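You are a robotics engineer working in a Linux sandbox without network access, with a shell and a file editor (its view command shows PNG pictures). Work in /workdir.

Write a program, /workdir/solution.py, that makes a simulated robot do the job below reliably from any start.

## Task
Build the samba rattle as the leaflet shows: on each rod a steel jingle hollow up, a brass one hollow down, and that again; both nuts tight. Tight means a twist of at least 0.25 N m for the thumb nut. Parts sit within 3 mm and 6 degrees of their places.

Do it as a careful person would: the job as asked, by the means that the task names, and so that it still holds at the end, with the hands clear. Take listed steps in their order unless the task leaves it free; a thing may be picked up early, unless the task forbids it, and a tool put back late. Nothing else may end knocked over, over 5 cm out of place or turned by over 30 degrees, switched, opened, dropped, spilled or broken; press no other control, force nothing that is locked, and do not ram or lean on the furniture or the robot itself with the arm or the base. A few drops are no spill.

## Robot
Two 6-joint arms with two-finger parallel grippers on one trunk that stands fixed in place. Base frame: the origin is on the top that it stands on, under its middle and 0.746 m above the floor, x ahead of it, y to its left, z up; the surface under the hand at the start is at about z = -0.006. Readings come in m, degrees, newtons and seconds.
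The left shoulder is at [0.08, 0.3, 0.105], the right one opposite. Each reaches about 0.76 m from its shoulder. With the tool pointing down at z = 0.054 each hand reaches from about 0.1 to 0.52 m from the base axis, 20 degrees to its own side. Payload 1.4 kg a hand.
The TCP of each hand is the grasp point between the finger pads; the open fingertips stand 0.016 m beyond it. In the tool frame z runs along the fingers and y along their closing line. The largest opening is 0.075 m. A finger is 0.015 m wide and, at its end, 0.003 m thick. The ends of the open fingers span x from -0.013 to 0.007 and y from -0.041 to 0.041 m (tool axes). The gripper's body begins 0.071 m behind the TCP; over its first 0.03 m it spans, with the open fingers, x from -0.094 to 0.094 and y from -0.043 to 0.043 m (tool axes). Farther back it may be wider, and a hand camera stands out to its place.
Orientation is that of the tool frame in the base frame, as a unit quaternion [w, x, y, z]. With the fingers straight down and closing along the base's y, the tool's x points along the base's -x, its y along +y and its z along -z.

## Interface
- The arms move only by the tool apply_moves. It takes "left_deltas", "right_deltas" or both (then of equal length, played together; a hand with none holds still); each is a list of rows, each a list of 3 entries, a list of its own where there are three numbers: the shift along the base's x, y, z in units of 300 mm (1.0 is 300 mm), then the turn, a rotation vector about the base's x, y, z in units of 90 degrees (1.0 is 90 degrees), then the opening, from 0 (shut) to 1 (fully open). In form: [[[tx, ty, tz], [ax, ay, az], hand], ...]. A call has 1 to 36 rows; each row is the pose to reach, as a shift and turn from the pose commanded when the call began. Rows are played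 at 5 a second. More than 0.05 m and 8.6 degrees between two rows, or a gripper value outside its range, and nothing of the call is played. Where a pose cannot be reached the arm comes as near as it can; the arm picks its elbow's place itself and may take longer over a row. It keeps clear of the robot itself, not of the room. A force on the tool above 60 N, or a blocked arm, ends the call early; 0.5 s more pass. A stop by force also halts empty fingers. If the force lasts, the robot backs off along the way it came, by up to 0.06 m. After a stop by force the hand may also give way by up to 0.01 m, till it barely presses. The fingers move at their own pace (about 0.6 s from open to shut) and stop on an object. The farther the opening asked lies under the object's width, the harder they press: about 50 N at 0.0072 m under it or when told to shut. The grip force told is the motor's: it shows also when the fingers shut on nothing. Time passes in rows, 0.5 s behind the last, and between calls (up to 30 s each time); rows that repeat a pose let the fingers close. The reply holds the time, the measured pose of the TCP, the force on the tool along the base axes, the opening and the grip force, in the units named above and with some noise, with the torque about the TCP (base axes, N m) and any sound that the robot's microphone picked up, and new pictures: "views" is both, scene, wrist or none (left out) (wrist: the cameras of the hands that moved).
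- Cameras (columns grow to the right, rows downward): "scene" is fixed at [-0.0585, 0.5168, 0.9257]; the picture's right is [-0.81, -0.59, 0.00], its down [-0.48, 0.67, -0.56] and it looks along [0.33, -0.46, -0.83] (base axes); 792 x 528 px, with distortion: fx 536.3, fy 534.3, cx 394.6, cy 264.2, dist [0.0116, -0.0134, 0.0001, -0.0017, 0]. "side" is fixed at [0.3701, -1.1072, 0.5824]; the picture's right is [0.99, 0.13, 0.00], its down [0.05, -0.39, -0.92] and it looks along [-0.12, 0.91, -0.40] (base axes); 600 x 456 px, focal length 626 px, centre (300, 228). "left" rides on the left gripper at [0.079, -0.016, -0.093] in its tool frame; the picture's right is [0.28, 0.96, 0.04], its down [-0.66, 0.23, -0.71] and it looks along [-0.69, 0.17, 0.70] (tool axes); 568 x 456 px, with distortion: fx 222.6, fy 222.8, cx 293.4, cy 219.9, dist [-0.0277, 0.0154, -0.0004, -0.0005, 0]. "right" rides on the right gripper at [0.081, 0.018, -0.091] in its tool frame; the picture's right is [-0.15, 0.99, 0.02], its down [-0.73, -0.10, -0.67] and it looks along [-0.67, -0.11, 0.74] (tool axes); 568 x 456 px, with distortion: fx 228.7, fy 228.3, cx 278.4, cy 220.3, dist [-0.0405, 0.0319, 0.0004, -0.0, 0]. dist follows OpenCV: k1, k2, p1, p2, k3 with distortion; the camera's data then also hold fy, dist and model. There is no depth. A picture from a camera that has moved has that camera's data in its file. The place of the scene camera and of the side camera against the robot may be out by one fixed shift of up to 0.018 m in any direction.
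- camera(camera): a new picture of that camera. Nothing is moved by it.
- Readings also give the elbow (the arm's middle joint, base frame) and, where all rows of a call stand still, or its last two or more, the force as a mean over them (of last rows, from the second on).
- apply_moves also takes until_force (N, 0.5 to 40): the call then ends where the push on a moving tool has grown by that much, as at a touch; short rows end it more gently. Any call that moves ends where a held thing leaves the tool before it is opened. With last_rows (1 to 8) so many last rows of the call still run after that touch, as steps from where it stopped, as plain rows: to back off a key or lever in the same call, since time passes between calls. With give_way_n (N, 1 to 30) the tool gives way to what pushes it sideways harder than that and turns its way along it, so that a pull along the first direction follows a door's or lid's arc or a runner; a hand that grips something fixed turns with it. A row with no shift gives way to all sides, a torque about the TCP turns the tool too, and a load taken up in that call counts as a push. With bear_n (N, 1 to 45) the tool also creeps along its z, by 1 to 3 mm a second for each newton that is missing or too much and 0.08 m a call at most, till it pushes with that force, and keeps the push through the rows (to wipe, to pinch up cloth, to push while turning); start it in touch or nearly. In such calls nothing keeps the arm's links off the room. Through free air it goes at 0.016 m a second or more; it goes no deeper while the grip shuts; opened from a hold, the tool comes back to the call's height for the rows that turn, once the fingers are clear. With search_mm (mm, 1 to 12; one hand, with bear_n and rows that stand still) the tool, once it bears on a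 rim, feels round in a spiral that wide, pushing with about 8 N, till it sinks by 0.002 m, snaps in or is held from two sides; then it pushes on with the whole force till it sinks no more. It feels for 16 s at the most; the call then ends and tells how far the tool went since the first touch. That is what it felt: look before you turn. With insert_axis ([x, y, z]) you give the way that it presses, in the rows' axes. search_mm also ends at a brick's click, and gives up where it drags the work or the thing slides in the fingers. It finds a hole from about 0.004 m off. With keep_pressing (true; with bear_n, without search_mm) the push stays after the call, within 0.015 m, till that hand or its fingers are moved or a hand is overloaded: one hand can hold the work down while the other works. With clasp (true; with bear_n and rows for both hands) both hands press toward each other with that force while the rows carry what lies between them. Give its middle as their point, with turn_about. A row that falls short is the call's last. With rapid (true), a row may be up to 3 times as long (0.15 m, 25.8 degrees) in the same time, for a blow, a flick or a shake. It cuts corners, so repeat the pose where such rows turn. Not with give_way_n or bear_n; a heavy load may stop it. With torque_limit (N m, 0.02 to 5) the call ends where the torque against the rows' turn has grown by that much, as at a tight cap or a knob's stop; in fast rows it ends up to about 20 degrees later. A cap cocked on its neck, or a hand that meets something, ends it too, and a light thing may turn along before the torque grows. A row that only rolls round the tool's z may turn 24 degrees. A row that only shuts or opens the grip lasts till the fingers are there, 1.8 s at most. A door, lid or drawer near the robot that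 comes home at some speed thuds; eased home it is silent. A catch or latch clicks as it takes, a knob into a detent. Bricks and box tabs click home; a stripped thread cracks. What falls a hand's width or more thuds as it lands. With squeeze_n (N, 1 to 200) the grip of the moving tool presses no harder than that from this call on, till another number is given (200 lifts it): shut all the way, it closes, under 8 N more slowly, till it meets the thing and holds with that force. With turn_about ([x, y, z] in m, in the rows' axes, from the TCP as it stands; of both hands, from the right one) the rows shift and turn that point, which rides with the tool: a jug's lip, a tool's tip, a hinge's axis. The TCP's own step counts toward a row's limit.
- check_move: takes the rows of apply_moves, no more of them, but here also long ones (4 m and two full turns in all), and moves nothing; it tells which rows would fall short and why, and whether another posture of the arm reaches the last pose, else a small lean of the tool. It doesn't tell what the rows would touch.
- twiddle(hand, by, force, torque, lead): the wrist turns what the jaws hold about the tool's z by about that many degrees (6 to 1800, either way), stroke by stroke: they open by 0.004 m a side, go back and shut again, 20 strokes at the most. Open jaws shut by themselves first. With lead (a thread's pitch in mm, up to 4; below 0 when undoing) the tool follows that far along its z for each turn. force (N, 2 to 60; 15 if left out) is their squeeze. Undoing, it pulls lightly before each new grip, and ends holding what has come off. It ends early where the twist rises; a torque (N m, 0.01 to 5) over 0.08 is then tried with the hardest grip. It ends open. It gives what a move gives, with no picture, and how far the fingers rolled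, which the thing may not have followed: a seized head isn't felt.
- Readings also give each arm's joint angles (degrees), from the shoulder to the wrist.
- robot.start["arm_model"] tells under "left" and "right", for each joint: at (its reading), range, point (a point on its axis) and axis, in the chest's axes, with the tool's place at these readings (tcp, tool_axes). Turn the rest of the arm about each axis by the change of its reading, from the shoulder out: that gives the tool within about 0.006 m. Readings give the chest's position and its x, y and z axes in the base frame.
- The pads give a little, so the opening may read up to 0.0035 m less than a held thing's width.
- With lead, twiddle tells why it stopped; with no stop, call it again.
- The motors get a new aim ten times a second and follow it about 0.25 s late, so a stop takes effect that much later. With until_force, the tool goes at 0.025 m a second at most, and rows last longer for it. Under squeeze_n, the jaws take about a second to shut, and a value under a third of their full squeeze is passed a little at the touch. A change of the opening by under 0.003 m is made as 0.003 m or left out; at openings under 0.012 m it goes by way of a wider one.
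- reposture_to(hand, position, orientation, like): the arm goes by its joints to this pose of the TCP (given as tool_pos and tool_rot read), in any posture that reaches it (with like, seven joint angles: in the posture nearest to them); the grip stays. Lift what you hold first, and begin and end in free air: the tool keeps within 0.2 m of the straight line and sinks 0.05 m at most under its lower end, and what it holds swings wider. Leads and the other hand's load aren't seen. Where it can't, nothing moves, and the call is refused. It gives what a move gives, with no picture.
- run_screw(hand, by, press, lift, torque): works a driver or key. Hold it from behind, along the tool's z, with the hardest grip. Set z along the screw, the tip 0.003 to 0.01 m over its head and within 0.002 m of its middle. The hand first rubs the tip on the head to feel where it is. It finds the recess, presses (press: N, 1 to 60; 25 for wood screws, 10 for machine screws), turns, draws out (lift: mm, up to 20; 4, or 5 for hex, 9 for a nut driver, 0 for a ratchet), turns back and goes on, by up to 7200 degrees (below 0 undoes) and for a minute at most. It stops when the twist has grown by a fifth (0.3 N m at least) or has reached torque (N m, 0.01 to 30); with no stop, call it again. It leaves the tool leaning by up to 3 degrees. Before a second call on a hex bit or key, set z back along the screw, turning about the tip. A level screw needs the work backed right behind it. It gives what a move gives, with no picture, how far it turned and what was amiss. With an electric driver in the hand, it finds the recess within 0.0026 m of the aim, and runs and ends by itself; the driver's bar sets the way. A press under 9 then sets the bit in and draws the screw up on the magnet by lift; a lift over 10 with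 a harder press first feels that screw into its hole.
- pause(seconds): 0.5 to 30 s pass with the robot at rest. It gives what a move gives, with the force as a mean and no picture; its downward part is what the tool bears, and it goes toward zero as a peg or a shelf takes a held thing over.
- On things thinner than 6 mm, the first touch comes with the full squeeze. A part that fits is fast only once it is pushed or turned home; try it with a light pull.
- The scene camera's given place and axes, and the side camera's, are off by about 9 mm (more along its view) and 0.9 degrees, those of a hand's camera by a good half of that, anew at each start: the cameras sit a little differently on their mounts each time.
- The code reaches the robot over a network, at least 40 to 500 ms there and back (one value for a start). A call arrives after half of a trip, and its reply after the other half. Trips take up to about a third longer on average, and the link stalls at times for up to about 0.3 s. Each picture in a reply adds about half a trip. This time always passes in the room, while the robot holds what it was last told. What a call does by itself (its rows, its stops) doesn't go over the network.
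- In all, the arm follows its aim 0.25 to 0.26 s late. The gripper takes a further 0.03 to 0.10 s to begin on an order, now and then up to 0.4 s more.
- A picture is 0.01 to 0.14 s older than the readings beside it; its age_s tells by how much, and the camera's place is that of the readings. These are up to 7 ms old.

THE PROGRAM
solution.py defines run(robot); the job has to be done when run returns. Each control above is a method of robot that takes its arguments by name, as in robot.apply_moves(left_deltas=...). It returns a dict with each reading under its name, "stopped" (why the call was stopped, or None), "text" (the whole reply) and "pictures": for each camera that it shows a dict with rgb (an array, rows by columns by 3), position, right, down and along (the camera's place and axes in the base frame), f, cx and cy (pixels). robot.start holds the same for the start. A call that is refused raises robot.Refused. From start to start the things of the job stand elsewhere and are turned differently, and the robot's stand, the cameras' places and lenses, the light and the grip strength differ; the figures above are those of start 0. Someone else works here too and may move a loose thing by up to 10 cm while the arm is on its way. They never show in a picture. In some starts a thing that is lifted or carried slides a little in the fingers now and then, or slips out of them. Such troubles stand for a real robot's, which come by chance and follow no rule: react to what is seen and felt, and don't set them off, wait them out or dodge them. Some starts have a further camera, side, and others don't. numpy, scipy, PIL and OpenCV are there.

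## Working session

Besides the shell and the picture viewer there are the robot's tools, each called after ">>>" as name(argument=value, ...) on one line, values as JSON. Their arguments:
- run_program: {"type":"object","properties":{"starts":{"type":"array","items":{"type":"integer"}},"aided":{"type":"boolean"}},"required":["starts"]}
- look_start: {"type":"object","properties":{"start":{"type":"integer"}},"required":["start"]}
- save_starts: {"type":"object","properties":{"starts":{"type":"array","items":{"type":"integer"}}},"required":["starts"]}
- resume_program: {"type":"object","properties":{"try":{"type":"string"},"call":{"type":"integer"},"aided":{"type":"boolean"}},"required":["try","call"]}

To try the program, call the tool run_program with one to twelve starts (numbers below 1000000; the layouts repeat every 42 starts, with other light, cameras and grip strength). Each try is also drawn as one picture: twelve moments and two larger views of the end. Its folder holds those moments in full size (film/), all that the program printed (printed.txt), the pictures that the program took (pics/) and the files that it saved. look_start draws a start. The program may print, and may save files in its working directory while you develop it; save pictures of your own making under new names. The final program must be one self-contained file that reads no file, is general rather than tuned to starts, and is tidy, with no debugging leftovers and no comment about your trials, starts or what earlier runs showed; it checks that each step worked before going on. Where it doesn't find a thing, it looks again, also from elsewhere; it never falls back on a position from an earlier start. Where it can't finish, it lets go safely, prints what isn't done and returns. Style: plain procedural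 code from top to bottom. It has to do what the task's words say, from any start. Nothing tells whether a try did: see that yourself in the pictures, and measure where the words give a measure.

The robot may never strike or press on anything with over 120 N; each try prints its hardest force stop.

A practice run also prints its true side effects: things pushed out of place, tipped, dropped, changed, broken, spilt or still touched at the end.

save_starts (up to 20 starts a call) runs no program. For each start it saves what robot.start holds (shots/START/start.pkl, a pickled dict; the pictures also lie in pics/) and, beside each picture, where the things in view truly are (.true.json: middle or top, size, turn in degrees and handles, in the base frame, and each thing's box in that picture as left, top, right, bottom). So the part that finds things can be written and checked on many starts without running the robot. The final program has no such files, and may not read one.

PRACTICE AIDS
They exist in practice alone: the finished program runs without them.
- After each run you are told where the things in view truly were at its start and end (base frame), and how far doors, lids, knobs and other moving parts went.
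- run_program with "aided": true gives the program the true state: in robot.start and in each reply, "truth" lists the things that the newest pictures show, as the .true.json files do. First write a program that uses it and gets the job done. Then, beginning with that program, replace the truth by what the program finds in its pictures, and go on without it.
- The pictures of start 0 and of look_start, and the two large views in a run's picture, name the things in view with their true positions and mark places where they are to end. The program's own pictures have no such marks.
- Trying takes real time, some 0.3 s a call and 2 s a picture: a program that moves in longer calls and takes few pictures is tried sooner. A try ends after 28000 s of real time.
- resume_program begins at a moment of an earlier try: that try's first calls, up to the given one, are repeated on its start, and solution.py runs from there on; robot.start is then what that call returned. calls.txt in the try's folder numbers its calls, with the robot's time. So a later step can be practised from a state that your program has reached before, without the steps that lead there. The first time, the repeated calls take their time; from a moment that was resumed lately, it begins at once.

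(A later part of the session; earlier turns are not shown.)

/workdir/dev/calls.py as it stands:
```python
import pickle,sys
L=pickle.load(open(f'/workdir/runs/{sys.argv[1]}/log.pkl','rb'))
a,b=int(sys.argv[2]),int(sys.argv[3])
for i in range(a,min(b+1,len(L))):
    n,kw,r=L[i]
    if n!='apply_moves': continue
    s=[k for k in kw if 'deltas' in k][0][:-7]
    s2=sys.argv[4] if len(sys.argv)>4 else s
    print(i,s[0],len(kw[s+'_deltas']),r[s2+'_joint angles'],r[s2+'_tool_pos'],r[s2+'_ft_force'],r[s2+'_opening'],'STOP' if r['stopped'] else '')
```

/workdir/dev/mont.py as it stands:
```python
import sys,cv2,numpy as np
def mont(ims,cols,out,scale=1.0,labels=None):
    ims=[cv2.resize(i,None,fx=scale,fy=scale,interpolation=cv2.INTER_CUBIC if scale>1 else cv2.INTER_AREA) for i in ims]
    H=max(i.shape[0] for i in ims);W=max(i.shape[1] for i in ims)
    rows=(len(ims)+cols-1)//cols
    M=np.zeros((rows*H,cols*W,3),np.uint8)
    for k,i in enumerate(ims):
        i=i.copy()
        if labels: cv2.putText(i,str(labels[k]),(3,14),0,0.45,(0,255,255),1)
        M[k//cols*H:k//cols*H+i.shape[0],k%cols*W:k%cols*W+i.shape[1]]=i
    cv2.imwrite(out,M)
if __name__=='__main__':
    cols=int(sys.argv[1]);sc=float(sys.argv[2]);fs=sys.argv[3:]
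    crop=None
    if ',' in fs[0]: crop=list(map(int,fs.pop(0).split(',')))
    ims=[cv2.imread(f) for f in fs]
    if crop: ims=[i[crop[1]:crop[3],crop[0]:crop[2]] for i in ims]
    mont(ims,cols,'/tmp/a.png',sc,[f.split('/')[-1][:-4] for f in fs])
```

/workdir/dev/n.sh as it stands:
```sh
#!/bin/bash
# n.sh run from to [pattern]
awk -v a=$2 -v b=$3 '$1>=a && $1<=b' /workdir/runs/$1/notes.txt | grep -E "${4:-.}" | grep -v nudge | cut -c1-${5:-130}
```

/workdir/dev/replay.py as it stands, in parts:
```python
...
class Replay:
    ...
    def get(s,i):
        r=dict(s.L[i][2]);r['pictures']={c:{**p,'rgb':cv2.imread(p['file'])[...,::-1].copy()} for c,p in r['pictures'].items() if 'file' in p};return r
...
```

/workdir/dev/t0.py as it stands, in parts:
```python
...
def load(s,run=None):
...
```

```bash
cd /workdir && dev/n.sh 027_start150 1796 1912 "wind|!!|TROUBLE" 100; echo; dev/n.sh 027_start150 1916 2153 "wind|TROUBLE" 100;  python dev/sk.py 027_start150 3 0.8 1816 1919 2030 2047 2133 2147
```

```text
1799 wind 3 True -0.0 0.06 [0.1, -0.2, 9.5] [-1.2, -2.1, 1.0] 24.8
1801 wind 180 True 1.0 0.13 [0.1, -0.7, 8.7] [0.9, 1.7, 5.3] 24.8
1808 wind 3 True 0.9 0.09 [0.1, -0.6, 9.4] [-2.8, -3.1, 0.1] 25.0
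1810 !! apply_moves stopped in row 3 (right hand): the torque grew by the amount asked; the commande
1811 wind 94 False 85.6 0.18 [-0.2, 0.6, 11.3] [0.2, -0.1, -0.7] 23.1
1812 wind 97 True 2.6 0.4 [-0.4, -0.1, 9.9] [-1.0, 0.2, 0.4] 23.1
1813 wind 100 True 4.8 0.73 [1.2, 0.5, 13.7] [-2.9, -1.7, 0.6] 23.1
1816 TROUBLE it is not on its post
1895 wind 3 True 2.3 0.42 [-1.1, 0.4, 9.5] [-2.2, -2.6, 1.2] 24.1
1896 wind 6 True 2.6 0.44 [-1.6, 0.3, 9.7] [-1.9, -1.7, 2.7] 24.0
1897 wind 9 True 2.2 0.45 [0.8, 1.1, 10.3] [-1.5, -2.6, 0.4] 23.6
1898 wind 12 True 3.3 0.58 [-0.9, 1.1, 9.5] [-2.6, -3.4, -0.2] 23.5

1923 wind 3 True 0.8 0.07 [-0.5, 0.3, 5.6] [-0.3, 0.4, 7.7] 24.7
1925 wind 180 True 0.6 0.1 [1.3, -1.0, 4.0] [-0.5, 0.2, 7.0] 24.7
1933 wind 3 True -0.1 0.1 [-2.1, 0.5, 2.2] [-0.3, -0.5, 6.1] 24.8
1935 wind 180 True -0.0 0.13 [3.3, -1.7, 3.6] [0.2, -0.6, 8.6] 24.7
1943 wind 3 True 0.7 0.05 [0.6, -1.3, 4.4] [-1.0, 0.7, 9.7] 24.8
1945 wind 180 True 0.8 0.06 [1.9, -0.2, 2.0] [-0.5, 0.6, 6.8] 24.8
1952 wind 3 True 0.8 0.03 [-0.5, -0.4, 3.4] [0.0, 0.8, 7.2] 24.8
1954 wind 180 True 0.5 0.08 [2.9, -1.1, 5.2] [-0.4, 0.9, 8.1] 24.8
1961 wind 3 True 0.8 0.01 [1.7, 0.7, 3.8] [-1.1, 0.0, 7.6] 24.8
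1963 wind 180 True 0.5 0.05 [2.1, -0.3, 1.4] [-0.2, 0.5, 7.7] 24.8
1970 wind 3 True 0.6 0.06 [-1.5, 0.6, 3.8] [-1.0, 0.4, 8.6] 24.8
1972 wind 180 True 0.6 0.08 [1.8, -1.6, 7.0] [-0.4, -0.2, 8.4] 24.8
1978 wind 3 True 1.1 0.07 [1.0, -0.9, 3.6] [-0.6, 0.5, 8.8] 24.8
1980 wind 180 True 0.8 0.04 [1.2, -1.3, 4.1] [0.6, 0.8, 9.1] 24.8
1987 wind 3 True 1.0 0.08 [0.0, 0.5, 4.1] [-0.3, 0.9, 7.8] 25.0
1989 wind 80 False 100.3 -0.01 [-0.5, 0.5, -2.3] [-0.2, -0.2, 9.7] 25.0
1990 wind 83 True 1.2 0.05 [-1.2, 1.7, 1.9] [-0.2, -0.1, 8.2] 25.0
1991 wind 86 True 1.3 0.06 [-1.2, 0.2, 2.8] [-0.5, 0.2, 8.1] 25.0
1992 wind 89 True 1.1 0.09 [-0.8, 1.2, 3.2] [0.0, -0.4, 8.7] 25.0
1993 wind 92 True 1.3 0.06 [1.9, -0.3, 3.0] [-0.2, -1.0, 8.9] 25.0
1994 wind 95 True 1.3 0.1 [1.3, 0.3, 3.2] [-1.0, 0.4, 8.6] 25.0
1995 wind 98 True 1.2 0.06 [3.7, -1.5, 5.1] [-1.1, 0.1, 9.1] 25.0
1996 wind 101 True 1.2 0.04 [1.4, -0.8, 1.3] [-0.6, 0.4, 9.0] 24.8
1997 wind 104 True 1.2 0.11 [0.6, 0.2, 2.7] [-1.1, -0.4, 8.6] 24.8
1998 wind 107 True 1.3 0.04 [3.4, -2.1, 5.6] [-1.6, -1.2, 8.2] 24.8
1999 wind 110 True 1.1 0.07 [2.0, -1.6, 4.9] [-0.5, 0.4, 9.2] 24.8
2000 wind 113 True 1.0 0.07 [3.2, -1.0, 6.3] [0.2, -0.8, 8.1] 24.8
2001 wind 116 True 1.3 0.09 [2.5, -0.9, 5.7] [-1.4, -1.2, 8.6] 24.8
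2002 wind 119 True 1.1 0.06 [1.4, -1.9, 5.9] [-1.1, 0.3, 8.9] 24.8
2004 wind 179 False 1.2 0.01 [0.5, -0.6, 0.5] [-0.5, -0.9, 8.6] 24.8
2005 wind 180 True 0.8 0.07 [2.6, -0.4, 4.4] [-1.3, -0.6, 7.5] 24.8
2014 wind 3 True 1.0 0.14 [-1.3, -1.0, 3.7] [-1.0, 0.2, 8.6] 25.0
2016 wind 180 True 1.3 0.16 [2.1, -1.1, 2.5] [0.3, -1.0, 7.6] 25.0
2024 wind 3 True 0.3 0.03 [-2.5, -0.4, 1.7] [-0.8, -0.5, 9.9] 25.0
2026 wind 180 True 0.1 0.03 [2.5, -2.1, 5.3] [-1.5, 0.1, 11.3] 25.0
2033 wind 3 True 0.4 0.05 [-2.0, -0.9, 1.8] [-0.7, -1.1, 7.6] 25.0
2035 wind 180 True 0.3 0.09 [1.9, -2.6, 4.4] [-0.9, 0.3, 8.7] 25.0
2041 wind 3 True 1.0 0.11 [0.2, -0.2, 4.2] [-1.1, -1.0, 9.2] 25.0
2043 wind 180 True 1.4 0.16 [3.1, -2.0, 4.6] [0.2, -1.5, 10.6] 25.0
2050 wind 3 True 1.5 0.12 [-1.3, -0.2, 3.2] [-0.6, -0.5, 8.7] 25.0
2053 wind 109 False 70.6 0.17 [-0.7, 0.8, -0.9] [-1.5, -0.7, 7.8] 23.3
2054 wind 112 True 3.5 0.64 [1.6, -0.1, -0.4] [-2.1, -0.2, 7.9] 23.3
2057 TROUBLE the frame is not where it was
2136 wind 3 True 1.3 0.2 [-1.7, -0.4, 1.3] [-0.4, 0.3, 6.8] 24.8
2137 wind 6 True 1.6 0.2 [-0.8, -0.5, 3.9] [0.1, 0.7, 7.3] 24.8
2138 wind 9 True 1.7 0.26 [-1.4, -0.3, 3.3] [0.0, 0.1, 8.5] 24.8
2139 wind 12 True 1.9 0.25 [-1.4, -0.3, 1.4] [0.1, 0.2, 6.9] 24.8
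2140 wind 15 True 2.0 0.25 [-1.4, -0.3, 2.9] [-0.8, 0.1, 7.0] 24.8
2141 wind 18 True 2.0 0.26 [-0.8, -0.4, 2.6] [-1.1, 0.3, 7.6] 24.8
2142 wind 21 True 2.3 0.26 [-1.0, -0.3, 3.7] [0.0, -0.1, 6.8] 24.8
2143 wind 24 True 2.6 0.31 [-0.6, -0.8, 4.3] [-0.1, -0.3, 7.1] 24.8
2144 wind 27 True 3.4 0.51 [-0.5, 0.2, 2.8] [-0.9, -0.4, 6.8] 24.8
```

View /tmp/a.png

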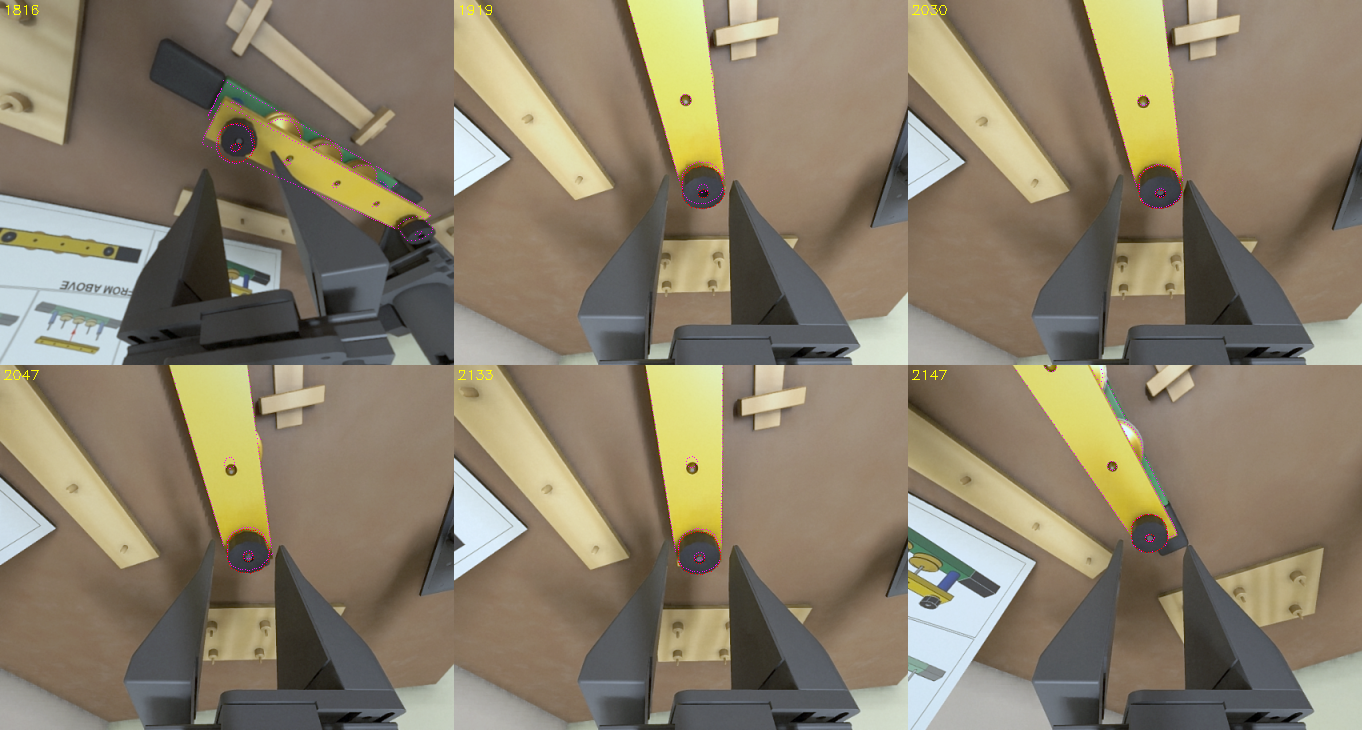

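```bash
cd /workdir && python - <<'EOF'
import pickle
L=pickle.load(open('/workdir/runs/027_start150/log.pkl','rb'))
for i in list(range(2044,2062))+list(range(2131,2147)):
    n,kw,r=L[i]
    if n=='apply_moves': print(i,[k[0] for k in kw if 'deltas' in k],kw.get('torque_limit'),r['left_joint angles'][-1],r['left_tool_pos'],r['left_ft_force'],r['left_torque'],r['left_opening'],r['left_grip_force'],r['right_tool_pos'],r['right_ft_force'][2],(r['stopped'] or '')[:20])
EOF
python - <<'EOF'
import sys;sys.path.insert(0,'/workdir/dev')
from replay import *
R=Replay('027_start150')
c=[2047,2057,2122,2130]
mont([list(R.get(i)['pictures'].values())[0]['rgb'][...,::-1] for i in c],2,'/tmp/a.png',0.9,c)
EOF
```

```text
2044 ['l'] None -74.2 [0.2974, 0.1896, 0.0963] [0.5, -0.9, 0.3] [0.0, 0.02, 0.01] 0.0399 0.2 [0.2675, -0.0668, 0.0329] 9.0 
2045 ['l'] None 6.5 [0.2985, 0.1827, 0.0975] [0.9, -0.3, 1.1] [0.02, 0.05, -0.07] 0.0399 0.2 [0.2675, -0.0668, 0.0329] 8.6 
2046 ['l'] None 86.6 [0.3053, 0.1834, 0.0963] [1.3, -0.6, 0.6] [0.0, 0.01, -0.06] 0.0399 0.0 [0.2675, -0.0669, 0.0329] 9.5 
2048 ['l'] None 86.7 [0.3044, 0.1834, 0.0935] [0.1, 0.3, -0.6] [0.04, 0.01, 0.02] 0.0399 0.1 [0.2675, -0.0669, 0.0329] 9.4 
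2049 ['l'] None 86.8 [0.3042, 0.1833, 0.0935] [0.7, 0.2, 0.4] [0.03, 0.04, -0.03] 0.025 46.5 [0.2675, -0.067, 0.0329] 9.6 
2050 ['l'] 1 85.2 [0.3038, 0.1831, 0.0932] [-1.3, -0.2, 3.2] [0.28, 0.18, 0.09] 0.025 46.6 [0.2675, -0.0669, 0.0329] 8.7 
2051 ['l'] 0.2 10.3 [0.3143, 0.1767, 0.0942] [3.8, 0.6, 3.4] [-0.25, 0.12, 0.99] 0.0248 46.2 [0.2585, -0.0711, 0.033] 7.1 
2052 ['l'] 0.2 -11.2 [0.3211, 0.1719, 0.0947] [-0.4, 1.3, -1.9] [-0.05, 0.0, 0.02] 0.0233 48.8 [0.2522, -0.0741, 0.0353] 0.3 stopped in row 5 (le
2053 ['r'] None -11.3 [0.321, 0.172, 0.0948] [-0.7, 0.8, -0.9] [-0.09, 0.2, 0.14] 0.0233 48.8 [0.2553, -0.074, 0.0332] 7.8 
2054 ['l'] 1 -10.6 [0.3145, 0.1741, 0.0943] [1.6, -0.1, -0.4] [-0.14, -0.04, 0.61] 0.0233 49.0 [0.2556, -0.0735, 0.0328] 7.9 
2055 ['l'] None -11.2 [0.3117, 0.1757, 0.0941] [-1.2, -0.8, -0.6] [0.0, 0.0, -0.01] 0.0403 0.0 [0.2566, -0.0722, 0.0324] 8.2 
2056 ['l'] None -11.6 [0.3096, 0.1778, 0.1221] [0.4, 0.2, -2.1] [-0.02, -0.08, 0.01] 0.0403 0.1 [0.2567, -0.0722, 0.0324] 9.6 
2058 ['l'] None -11.8 [0.3086, 0.1787, 0.1488] [-2.0, 1.4, -2.3] [-0.01, -0.04, 0.02] 0.0403 0.0 [0.2567, -0.0722, 0.0324] 9.5 
2059 ['l'] None -11.9 [0.3072, 0.1785, 0.1496] [-1.5, 0.0, -1.4] [0.01, -0.03, 0.01] 0.0403 0.0 [0.2567, -0.0722, 0.0324] 9.1 
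2060 ['l'] None -0.7 [0.2238, 0.3618, 0.1854] [0.3, 0.0, -0.7] [0.03, -0.03, 0.01] 0.0403 0.2 [0.2569, -0.0722, 0.0324] 11.2 
2061 ['r'] None -0.7 [0.2239, 0.3618, 0.1854] [1.8, -0.2, 1.1] [0.07, -0.06, -0.01] 0.0403 0.0 [0.2578, -0.0714, 0.0549] -1.3 
2131 ['l'] None 86.9 [0.3237, 0.1765, 0.114] [0.9, -0.1, 1.3] [-0.02, 0.04, -0.02] 0.0399 0.1 [0.2576, -0.0693, 0.0332] 8.7 
2132 ['l'] None 87.0 [0.322, 0.1759, 0.0944] [-0.5, -0.1, 0.6] [0.01, 0.02, -0.01] 0.0399 0.1 [0.2576, -0.0693, 0.0332] 8.4 
2134 ['l'] None 86.9 [0.3242, 0.1758, 0.0919] [-0.1, 0.6, 1.2] [-0.01, 0.03, -0.03] 0.0399 0.1 [0.2576, -0.0693, 0.0332] 8.9 
2135 ['l'] None 86.7 [0.3243, 0.1762, 0.0919] [0.5, 0.1, 0.9] [0.02, 0.12, -0.01] 0.0248 45.6 [0.2575, -0.0694, 0.0332] 6.7 
2136 ['l'] 1 85.2 [0.3243, 0.1759, 0.0915] [-1.7, -0.4, 1.3] [-0.02, 0.02, 0.19] 0.0248 45.1 [0.2575, -0.0693, 0.0332] 6.8 
2137 ['l'] 1 82.4 [0.3244, 0.1762, 0.0915] [-0.8, -0.5, 3.9] [0.11, 0.1, 0.19] 0.0248 45.7 [0.2575, -0.0693, 0.0332] 7.3 
2138 ['l'] 1 79.6 [0.3242, 0.1759, 0.0915] [-1.4, -0.3, 3.3] [0.13, 0.05, 0.25] 0.0248 45.0 [0.2575, -0.0692, 0.0332] 8.5 
2139 ['l'] 1 76.9 [0.324, 0.1758, 0.0915] [-1.4, -0.3, 1.4] [0.14, 0.04, 0.24] 0.0248 45.2 [0.2575, -0.0692, 0.0332] 6.9 
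2140 ['l'] 1 74.0 [0.3248, 0.1753, 0.0913] [-1.4, -0.3, 2.9] [0.15, 0.05, 0.24] 0.0248 46.0 [0.2574, -0.0691, 0.0332] 7.0 
2141 ['l'] 1 71.2 [0.3245, 0.1752, 0.0913] [-0.8, -0.4, 2.6] [0.25, 0.19, 0.25] 0.0248 44.8 [0.2574, -0.069, 0.0332] 7.6 
2142 ['l'] 1 68.6 [0.3244, 0.1752, 0.0913] [-1.0, -0.3, 3.7] [0.26, 0.14, 0.25] 0.0248 45.7 [0.2573, -0.069, 0.0332] 6.8 
2143 ['l'] 1 66.1 [0.3247, 0.1752, 0.0913] [-0.6, -0.8, 4.3] [0.18, 0.12, 0.3] 0.0248 45.0 [0.2572, -0.0689, 0.0332] 7.1 
2144 ['l'] 1 64.0 [0.3255, 0.175, 0.0917] [-0.5, 0.2, 2.8] [-0.13, 0.23, 0.5] 0.0248 45.0 [0.2568, -0.0688, 0.0335] 6.8 
2145 ['l'] None 63.5 [0.3257, 0.1753, 0.0901] [0.2, 0.1, 0.0] [0.01, 0.0, -0.03] 0.0399 0.0 [0.2566, -0.0688, 0.0335] 8.1 
2146 ['l'] None 63.3 [0.3252, 0.1768, 0.1167] [-0.1, -0.6, -1.8] [-0.01, -0.03, 0.03] 0.0399 0.1 [0.2566, -0.0688, 0.0335] 8.1 
```

View /tmp/a.png

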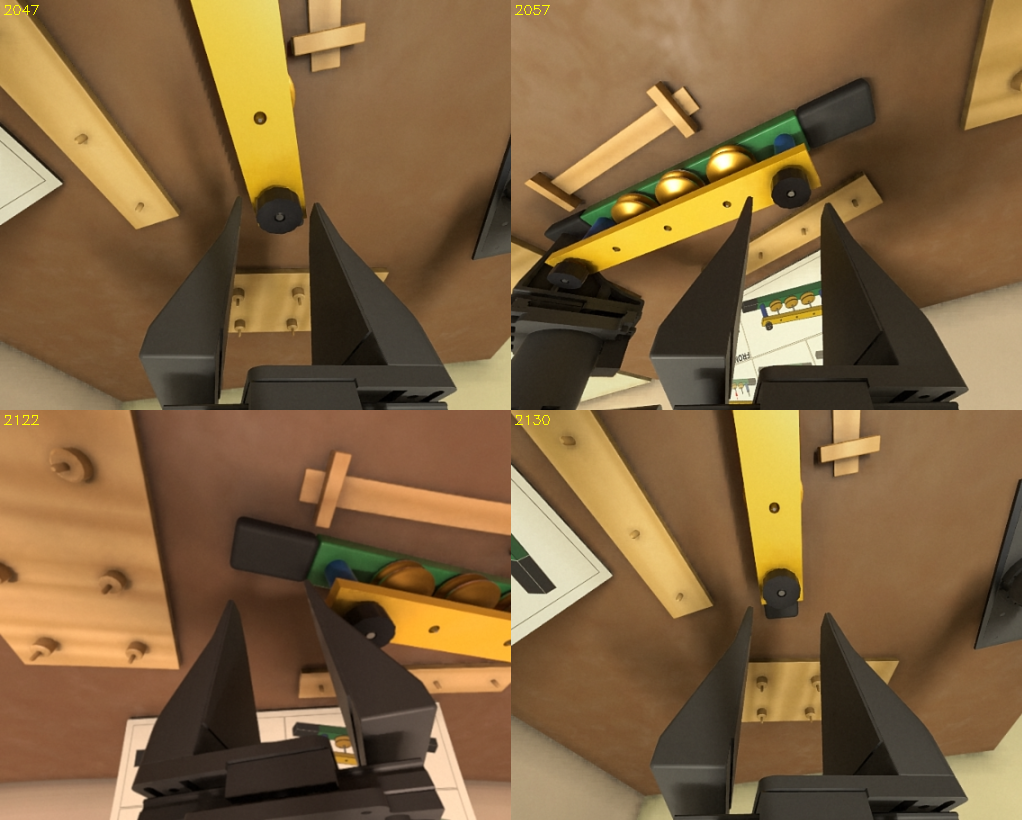

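```bash
cd /workdir && cat dev/m_nut4.py | head -40; python - <<'EOF'
import glob,re
for d in sorted(glob.glob('runs/02[67]_start*')):
    S=[];cur=None
    for l in open(d+'/notes.txt'):
        w=l.split()
        if w[1]=='STROKE': cur=[];S.append(cur)
        elif w[1]=='wind' and cur is not None: cur.append((int(w[2]),w[3]=='True',float(w[5]),float(w[-1])))
    for c in S:
        st=[i for i,x in enumerate(c) if x[0]<=3]
        if not st: continue
        last=c[st[-1]:]
        print(d[-3:],len(st),'prev',[c[i-1][2] for i in st[-3:]],' '.join(f"{a}{'' if g else '!'}:{t}" for a,g,t,o in last[-8:]),last[-1][3])
EOF
```

```text
def arc(arm,centre,start,a0,a1,sink=0):
    path=[];seed=arm.joints
    for a in np.linspace(a0,a1,int(abs(a1-a0)/(6*DEG))+2):
        q=joints_for(arm,raised(turn_about(centre,UP*a)@start,-sink*(a-a0)/(a1-a0)),seed,margin=1*DEG)
        if q is None: note('arc ends',a/DEG);break
        path.append(q);seed=q
    d=np.gradient(path,axis=0)
    return [q+lead(x*3) for q,x in zip(path,d)]
def rep(tag,arm,frame,x):
    T=tool_now(arm);note(tag,(carry(T,[0,0,HELD_AT['nut']])-carry(frame,[x*MM,0,0]))/MM,round(heading(T[:3,1])/DEG),arm.reply[arm.side+'_ft_force'],arm.reply[arm.side+'_torque'],arm.opening/MM,arm.reply[arm.side+'_grip_force'])

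K=np.array([80,80,80,15,15,15.])
def pushing(arm,q,force): return jacobian(arm,q,[0,0,HELD_AT['nut']])[2]*-force/K
def see(shop,arm,x,z):
    v=look(arm);frame=see_frame(shop,v,4)
    g=searched([v],'nut',[frame@pose([x*MM,0,z],rot(UP*a*DEG)) for a in(0,10,20)],corners([0],[0],np.arange(-2,2.1,.5)))
    p,s=fitted([v],'nut',g,leeway(1,2,.1,15));sketch(v,('frame',frame),('nut',p));note('nut',(inverse(frame)@p)[:3,3]/MM,round(s,2),'heading',round(heading(frame[:3,0])/DEG,2))
    return frame,p

def run(robot):
    shop=restore(robot);x=shop.x
    arm,grasp,frame=shop.dbg
    v=look(arm);c=carry(tool_now(arm),[0,0,HELD_AT['nut']])
    g=searched([v],'frame',[pose(c*[1,1,0],rot(UP*a*DEG))@pose([-x*MM,0,0]) for a in range(20,30)],level_shifts(4))
    shop.frame=g;frame=see_frame(shop,v,4)
    for F in(10,20,30,38):
        T=tool_now(arm);c=carry(T,[0,0,HELD_AT['nut']])
        for k in range(0,7):
            arm.drag*=0;q=joints_for(arm,turn_about(c,-UP*k*1.5*DEG)@T,arm.joints);follow(arm,[q+pushing(arm,q,F)]*2,4*MM);rep(F,arm,frame,x)
            w=arm.reply;lag=(arm.aim-arm.joints)/DEG
            v=look(arm);f=see_frame(shop,v,3)
            note('    lag6',round(lag[5],2),'hand',round(heading(v.tool[:3,1])/DEG,2),'fr',round(heading(f[:3,0])/DEG,2),'rel',round((heading(v.tool[:3,1])-heading(f[:3,0]))/DEG,2))
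    checkpoint(shop)
127 13 prev [0.04, 0.02, 0.14] 3:0.13 17!:0.06 20:0.24 23:0.36 26:0.4 29:0.37 32:0.42 35:0.46 23.8
127 15 prev [0.04, 0.05, 0.02] 61!:0.02 64:0.29 67:0.32 70:0.34 73:0.43 76:0.44 79:0.44 82:0.48 24.6
128 13 prev [0.09, 0.05, 0.16] 108:0.36 111:0.36 114:0.33 117:0.34 120:0.36 123:0.38 126:0.4 129:0.5 24.4
128 13 prev [0.06, 0.04, 0.17] 18!:-0.03 21:0.21 24:0.34 27:0.36 30:0.34 33:0.39 36:0.42 39:0.47 23.2
129 13 prev [0.06, 0.04, 0.11] 3:0.14 19!:-0.07 22:0.22 25:0.33 28:0.47 23.3
129 13 prev [0.07, 0.07, 0.14] 3:0.12 152!:-0.04 14.7
129 1 prev [0.5] 3:0.37 6:0.5 24.8
131 13 prev [0.02, 0.05, 0.11] 3:0.17 127!:0.22 130:0.51 23.2
131 15 prev [0.05, 0.04, 0.03] 3:0.07 83!:0.0 86:0.27 89:0.47 23.4
135 13 prev [0.07, 0.12, 0.1] 3:0.14 105!:0.11 108:0.33 111:0.56 23.1
135 14 prev [0.01, 0.06, 0.0] 3:0.23 6:0.44 9:0.5 24.1
136 13 prev [0.12, 0.07, 0.2] 18:0.2 21:0.25 24:0.29 27:0.35 30:0.4 33:0.41 36:0.42 39:0.46 24.7
136 13 prev [0.05, 0.05, 0.12] 3:0.09 23!:0.03 26:0.27 29:0.4 32:0.43 35:0.43 38:0.48 24.7
137 13 prev [0.01, 0.04, 0.13] 21:0.26 24:0.31 27:0.32 30:0.35 33:0.4 36:0.4 39:0.44 42:0.51 23.2
137 13 prev [0.02, 0.05, 0.25] 3:0.31 6:0.23 9:0.28 12:0.44 15:0.36 18:0.35 21:0.41 24:0.46 23.4
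138 13 prev [0.07, 0.04, 0.09] 25!:-0.04 28:0.17 31:0.25 34:0.29 37:0.34 40:0.44 43:0.37 46:0.45 24.9
138 13 prev [0.04, 0.05, 0.13] 3:0.16 17!:-0.05 20:0.32 23:0.35 26:0.43 29:0.47 25.1
139 13 prev [0.05, 0.02, 0.06] 15:0.25 18:0.31 21:0.32 24:0.45 27:0.3 30:0.43 33:0.41 36:0.51 25.0
139 13 prev [0.05, 0.11, 0.07] 3:0.03 92!:0.12 95:0.32 98:0.64 23.4
141 13 prev [0.07, 0.11, 0.13] 6:0.18 9:0.24 12:0.21 15:0.25 18:0.29 21:0.29 24:0.35 27:0.46 24.0
141 13 prev [0.08, 0.06, 0.04] 3:0.13 20!:-0.09 23:0.2 26:0.31 29:0.32 32:0.33 35:0.42 38:0.45 25.0
142 13 prev [0.14, 0.05, 0.11] 3:0.1 17!:0.0 20:0.25 23:0.34 26:0.33 29:0.4 32:0.49 24.8
142 13 prev [0.07, 0.08, 0.17] 6:0.15 9:0.22 12:0.23 15:0.28 18:0.28 21:0.31 24:0.38 27:0.45 23.2
143 13 prev [0.01, 0.08, 0.14] 3:0.14 18!:-0.05 21:0.27 24:0.37 27:0.4 30:0.43 33:0.45 23.2
143 13 prev [0.09, 0.07, 0.33] 3:0.11 13!:-0.04 16:0.27 19:0.47 23.2
144 21 prev [0.03, 0.03, 0.09] 71:0.22 74:0.22 77:0.29 80:0.32 83:0.36 86:0.3 89:0.37 92:0.46 24.8
144 13 prev [0.11, 0.06, 0.16] 118:0.38 121:0.27 124:0.28 127:0.37 130:0.3 133:0.41 136:0.32 139:0.48 23.3
145 25 prev [0.1, 0.0, 0.2] 6:0.23 9:0.27 12:0.34 15:0.39 18:0.39 21:0.36 24:0.43 27:0.48 23.4
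145 13 prev [0.11, 0.01, 0.12] 12:0.25 15:0.32 18:0.35 21:0.34 24:0.39 27:0.44 30:0.43 33:0.45 23.2
146 13 prev [0.07, 0.13, 0.22] 12:0.24 15:0.27 18:0.29 21:0.36 24:0.37 27:0.37 30:0.43 33:0.48 23.1
146 13 prev [0.11, 0.1, 0.13] 17!:0.0 20:0.22 23:0.32 26:0.36 29:0.39 32:0.41 35:0.44 38:0.5 23.3
148 13 prev [0.1, 0.1, 0.07] 37:0.26 40:0.24 43:0.16 46:0.07 49:0.17 52:0.31 55:0.4 58:0.5 23.0
148 13 prev [0.05, 0.05, 0.06] 3:0.12 179!:-0.04 16.0
148 1 prev [0.5] 3:0.4 6:0.5 24.5
149 13 prev [0.02, 0.08, 0.09] 3:0.1 20!:-0.09 23:0.17 26:0.3 29:0.34 32:0.39 35:0.48 23.3
149 15 prev [0.05, 0.06, 0.05] 79:0.35 82:0.39 85:0.37 88:0.37 91:0.28 94:0.18 97:0.2 100:0.45 23.3
150 13 prev [0.07, 0.11, 0.13] 3:0.09 94!:0.18 97:0.4 100:0.73 23.1
150 1 prev [0.58] 3:0.42 6:0.44 9:0.45 12:0.58 23.5
150 13 prev [0.03, 0.09, 0.16] 3:0.12 109!:0.17 112:0.64 23.3
150 1 prev [0.51] 6:0.2 9:0.26 12:0.25 15:0.25 18:0.26 21:0.26 24:0.31 27:0.51 24.8
152 14 prev [0.09, 0.46, 0.04] 2!:-0.08 5:0.33 8:0.41 11:0.44 14:0.39 17:0.5 23.3
152 25 prev [0.04, 0.09, 0.08] 23:0.29 26:0.29 29:0.37 32:0.37 35:0.4 38:0.44 41:0.43 44:0.51 23.8
```

```bash
cd /workdir && dev/n.sh 027_start145 820 880 | head -20; dev/n.sh 027_start149 465 560 | head -30; python dev/calls.py 027_start149 470 484; python - <<'EOF'
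import sys;sys.path.insert(0,'/workdir/dev')
from replay import *
ims=[];lab=[]
for run,a,b in(('027_start145',836,839),('027_start149',470,484)):
    R=Replay(run)
    for i in range(a,b):
        if R.L[i][2]['pictures']: ims.append(list(R.get(i)['pictures'].values())[0]['rgb'][...,::-1]);lab.append(i)
mont(ims,3,'/tmp/a.png',0.8,lab)
EOF
```

```text
822 part [-0.62  1.14  0.97 -0.02  0.    3.23] 0.67
823 !! apply_moves None ["row 3 (row 3: the arm would meet the robot's body; short by 0.012 m and 0.0 degrees)"]
827 part [ 0.39 -0.79  1.09  0.01  0.01 -4.22] 0.57
829 gripped 24.6 47.9 [0.81 0.   9.33]
836 held [-0.56  0.08  0.47 -5.59 -0.06  7.6 ] 9.0 0.6
836 frame [-0.27  0.24  1.05 -0.03 -0.05 -0.26] 0.5
838 held [-0.56  0.08  0.47 -5.59 -0.06  7.6 ] 0.3 0.62
838 TROUBLE the frame is not where it was
870 frame [ 0.44  0.54  1.13  0.17 -0.4   0.26] 0.65
872 held [-0.92  0.2   0.9  -5.05 -0.35  6.82] 0.8 0.65
872 frame [ 0.42 -0.22  1.34  0.02 -0.3  -0.51] 0.37
874 held [-1.05  0.19  1.02 -5.79 -0.53  7.82] 0.4 0.74
874 frame [ 0.19  0.44  1.   -0.02 -0.56  0.17] 0.41
874 miss [ 0.3   2.04 -6.56] -0.0
466 down [-0.33  0.62 15.17] [3.0, -0.2, 16.4]
468 down [ 0.44  0.39 34.66] [-0.9, -0.1, 0.8]
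472 frame [ 0.15 -1.16 -1.16 -0.06  0.11  0.13] 0.58
472 on pin [-0.13 -0.17  0.28  0.29  0.31  0.01] 0.79
472 PLAN sleeve -106 left (12, 12, 0.27)
475 part [14.1  -3.05  0.67  0.02 -0.14  0.21] 0.83
478 part [ 2.8  -2.46 -1.05 -0.06  0.05  0.06] 0.13
482 TROUBLE the fingers closed on nothing
541 frame [ 0.92  0.78 -0.06  0.14  0.16  0.05] 0.59
541 on pin [ 0.08  1.08 15.96 -1.36  1.22  0.01] 0.0
541 TROUBLE it is not on the frame
541 frame [ 0.02  0.02 -0.09  0.16  0.16  0.01] 0.66
541 find sleeve [384.01 258.37  38.78] 0 0.73
541 find sleeve [452.11 -51.88   7.73] 90 0.69
541 find rail [276.39  95.91  18.61] 0 0.65
541 find nut [496.19 255.34  10.16] 0 0.71
541 find nut [553.52 189.82   9.69] 0 0.25
541 find nut [  23.63 -429.44    9.66] 0 0.2
541 find nut [111.76 210.54  10.21] 0 0.72
541 checkpoint
541 PLAN sleeve -106 right (-66, 24, 4.42)
544 part [-0.45 -1.8   1.3  -0.43  0.88 -0.58] 0.7
548 part [-0.89  0.13 -0.48 -0.15  0.67  0.33] 0.76
552 gripped 16.1 35.0 [-1.48  0.   10.59]
556 held [ 0.91 -0.19  0.22 -0.06  0.21 -0.15] 3.7 0.8
556 frame [-1.   -0.36  0.89  0.11  0.19  0.05] 0.68
558 held [ 0.91 -0.19  0.22 -0.06  0.21 -0.15] 0.6 0.75
558 frame [-0.03 -0.03  1.44 -0.06  0.04 -0.09] 0.64
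558 miss [-0.08 -1.74 -7.44] -0.0
470 l 6 [9.2, 20.8, 0.0, 80.6, 75.2, 90.2, 3.3] [0.3916, 0.2444, 0.1199] [-1.0, 0.0, 0.0] 0.0301 
471 l 4 [9.3, 20.7, 0.0, 73.9, 81.2, 90.2, 3.3] [0.3912, 0.2437, 0.1495] [-2.4, 1.1, -1.6] 0.0301 
473 l 13 [44.3, 40.1, 0.0, 43.5, 65.9, 87.8, -10.4] [0.427, -0.0563, 0.1643] [-0.5, 0.2, -0.3] 0.0471 
474 l 8 [44.0, 55.8, 0.0, 30.3, 74.8, 87.4, -10.8] [0.4318, -0.0586, 0.0887] [3.4, -1.6, 0.6] 0.0471 
476 l 4 [43.4, 62.6, 0.0, 20.7, 78.5, 87.1, -11.4] [0.4417, -0.0601, 0.072] [-2.0, 2.4, -0.5] 0.0301 
477 l 11 [43.4, 57.4, 0.0, 39.2, 65.4, 88.1, -10.8] [0.4438, -0.0595, 0.0371] [1.1, -2.4, 1.7] 0.0301 
479 l 4 [43.5, 57.8, 0.0, 39.5, 64.6, 87.6, -10.8] [0.4435, -0.0622, 0.0319] [-3.7, 2.8, -1.1] 0.0301 
480 l 4 [43.5, 57.6, 0.0, 40.0, 64.5, 87.6, -10.8] [0.4432, -0.0613, 0.0315] [-1.0, 0.3, 0.0] 0.0301 
481 l 2 [43.5, 57.6, 0.0, 39.5, 65.1, 87.7, -10.8] [0.4427, -0.0609, 0.0336] [0.2, 0.2, 0.1] 0.0301 
482 l 4 [43.5, 57.4, 0.0, 39.1, 65.4, 87.6, -10.8] [0.4422, -0.0614, 0.0369] [-0.9, 1.0, -0.2] 0.0081 
483 l 4 [43.5, 57.4, 0.0, 38.2, 66.0, 87.6, -10.8] [0.4428, -0.0622, 0.0408] [-2.8, 3.6, -1.4] 0.0301 
484 l 6 [43.1, 61.1, 0.0, 23.1, 76.7, 87.6, -11.4] [0.4456, -0.0589, 0.0753] [1.9, -0.8, 1.0] 0.0301 
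```

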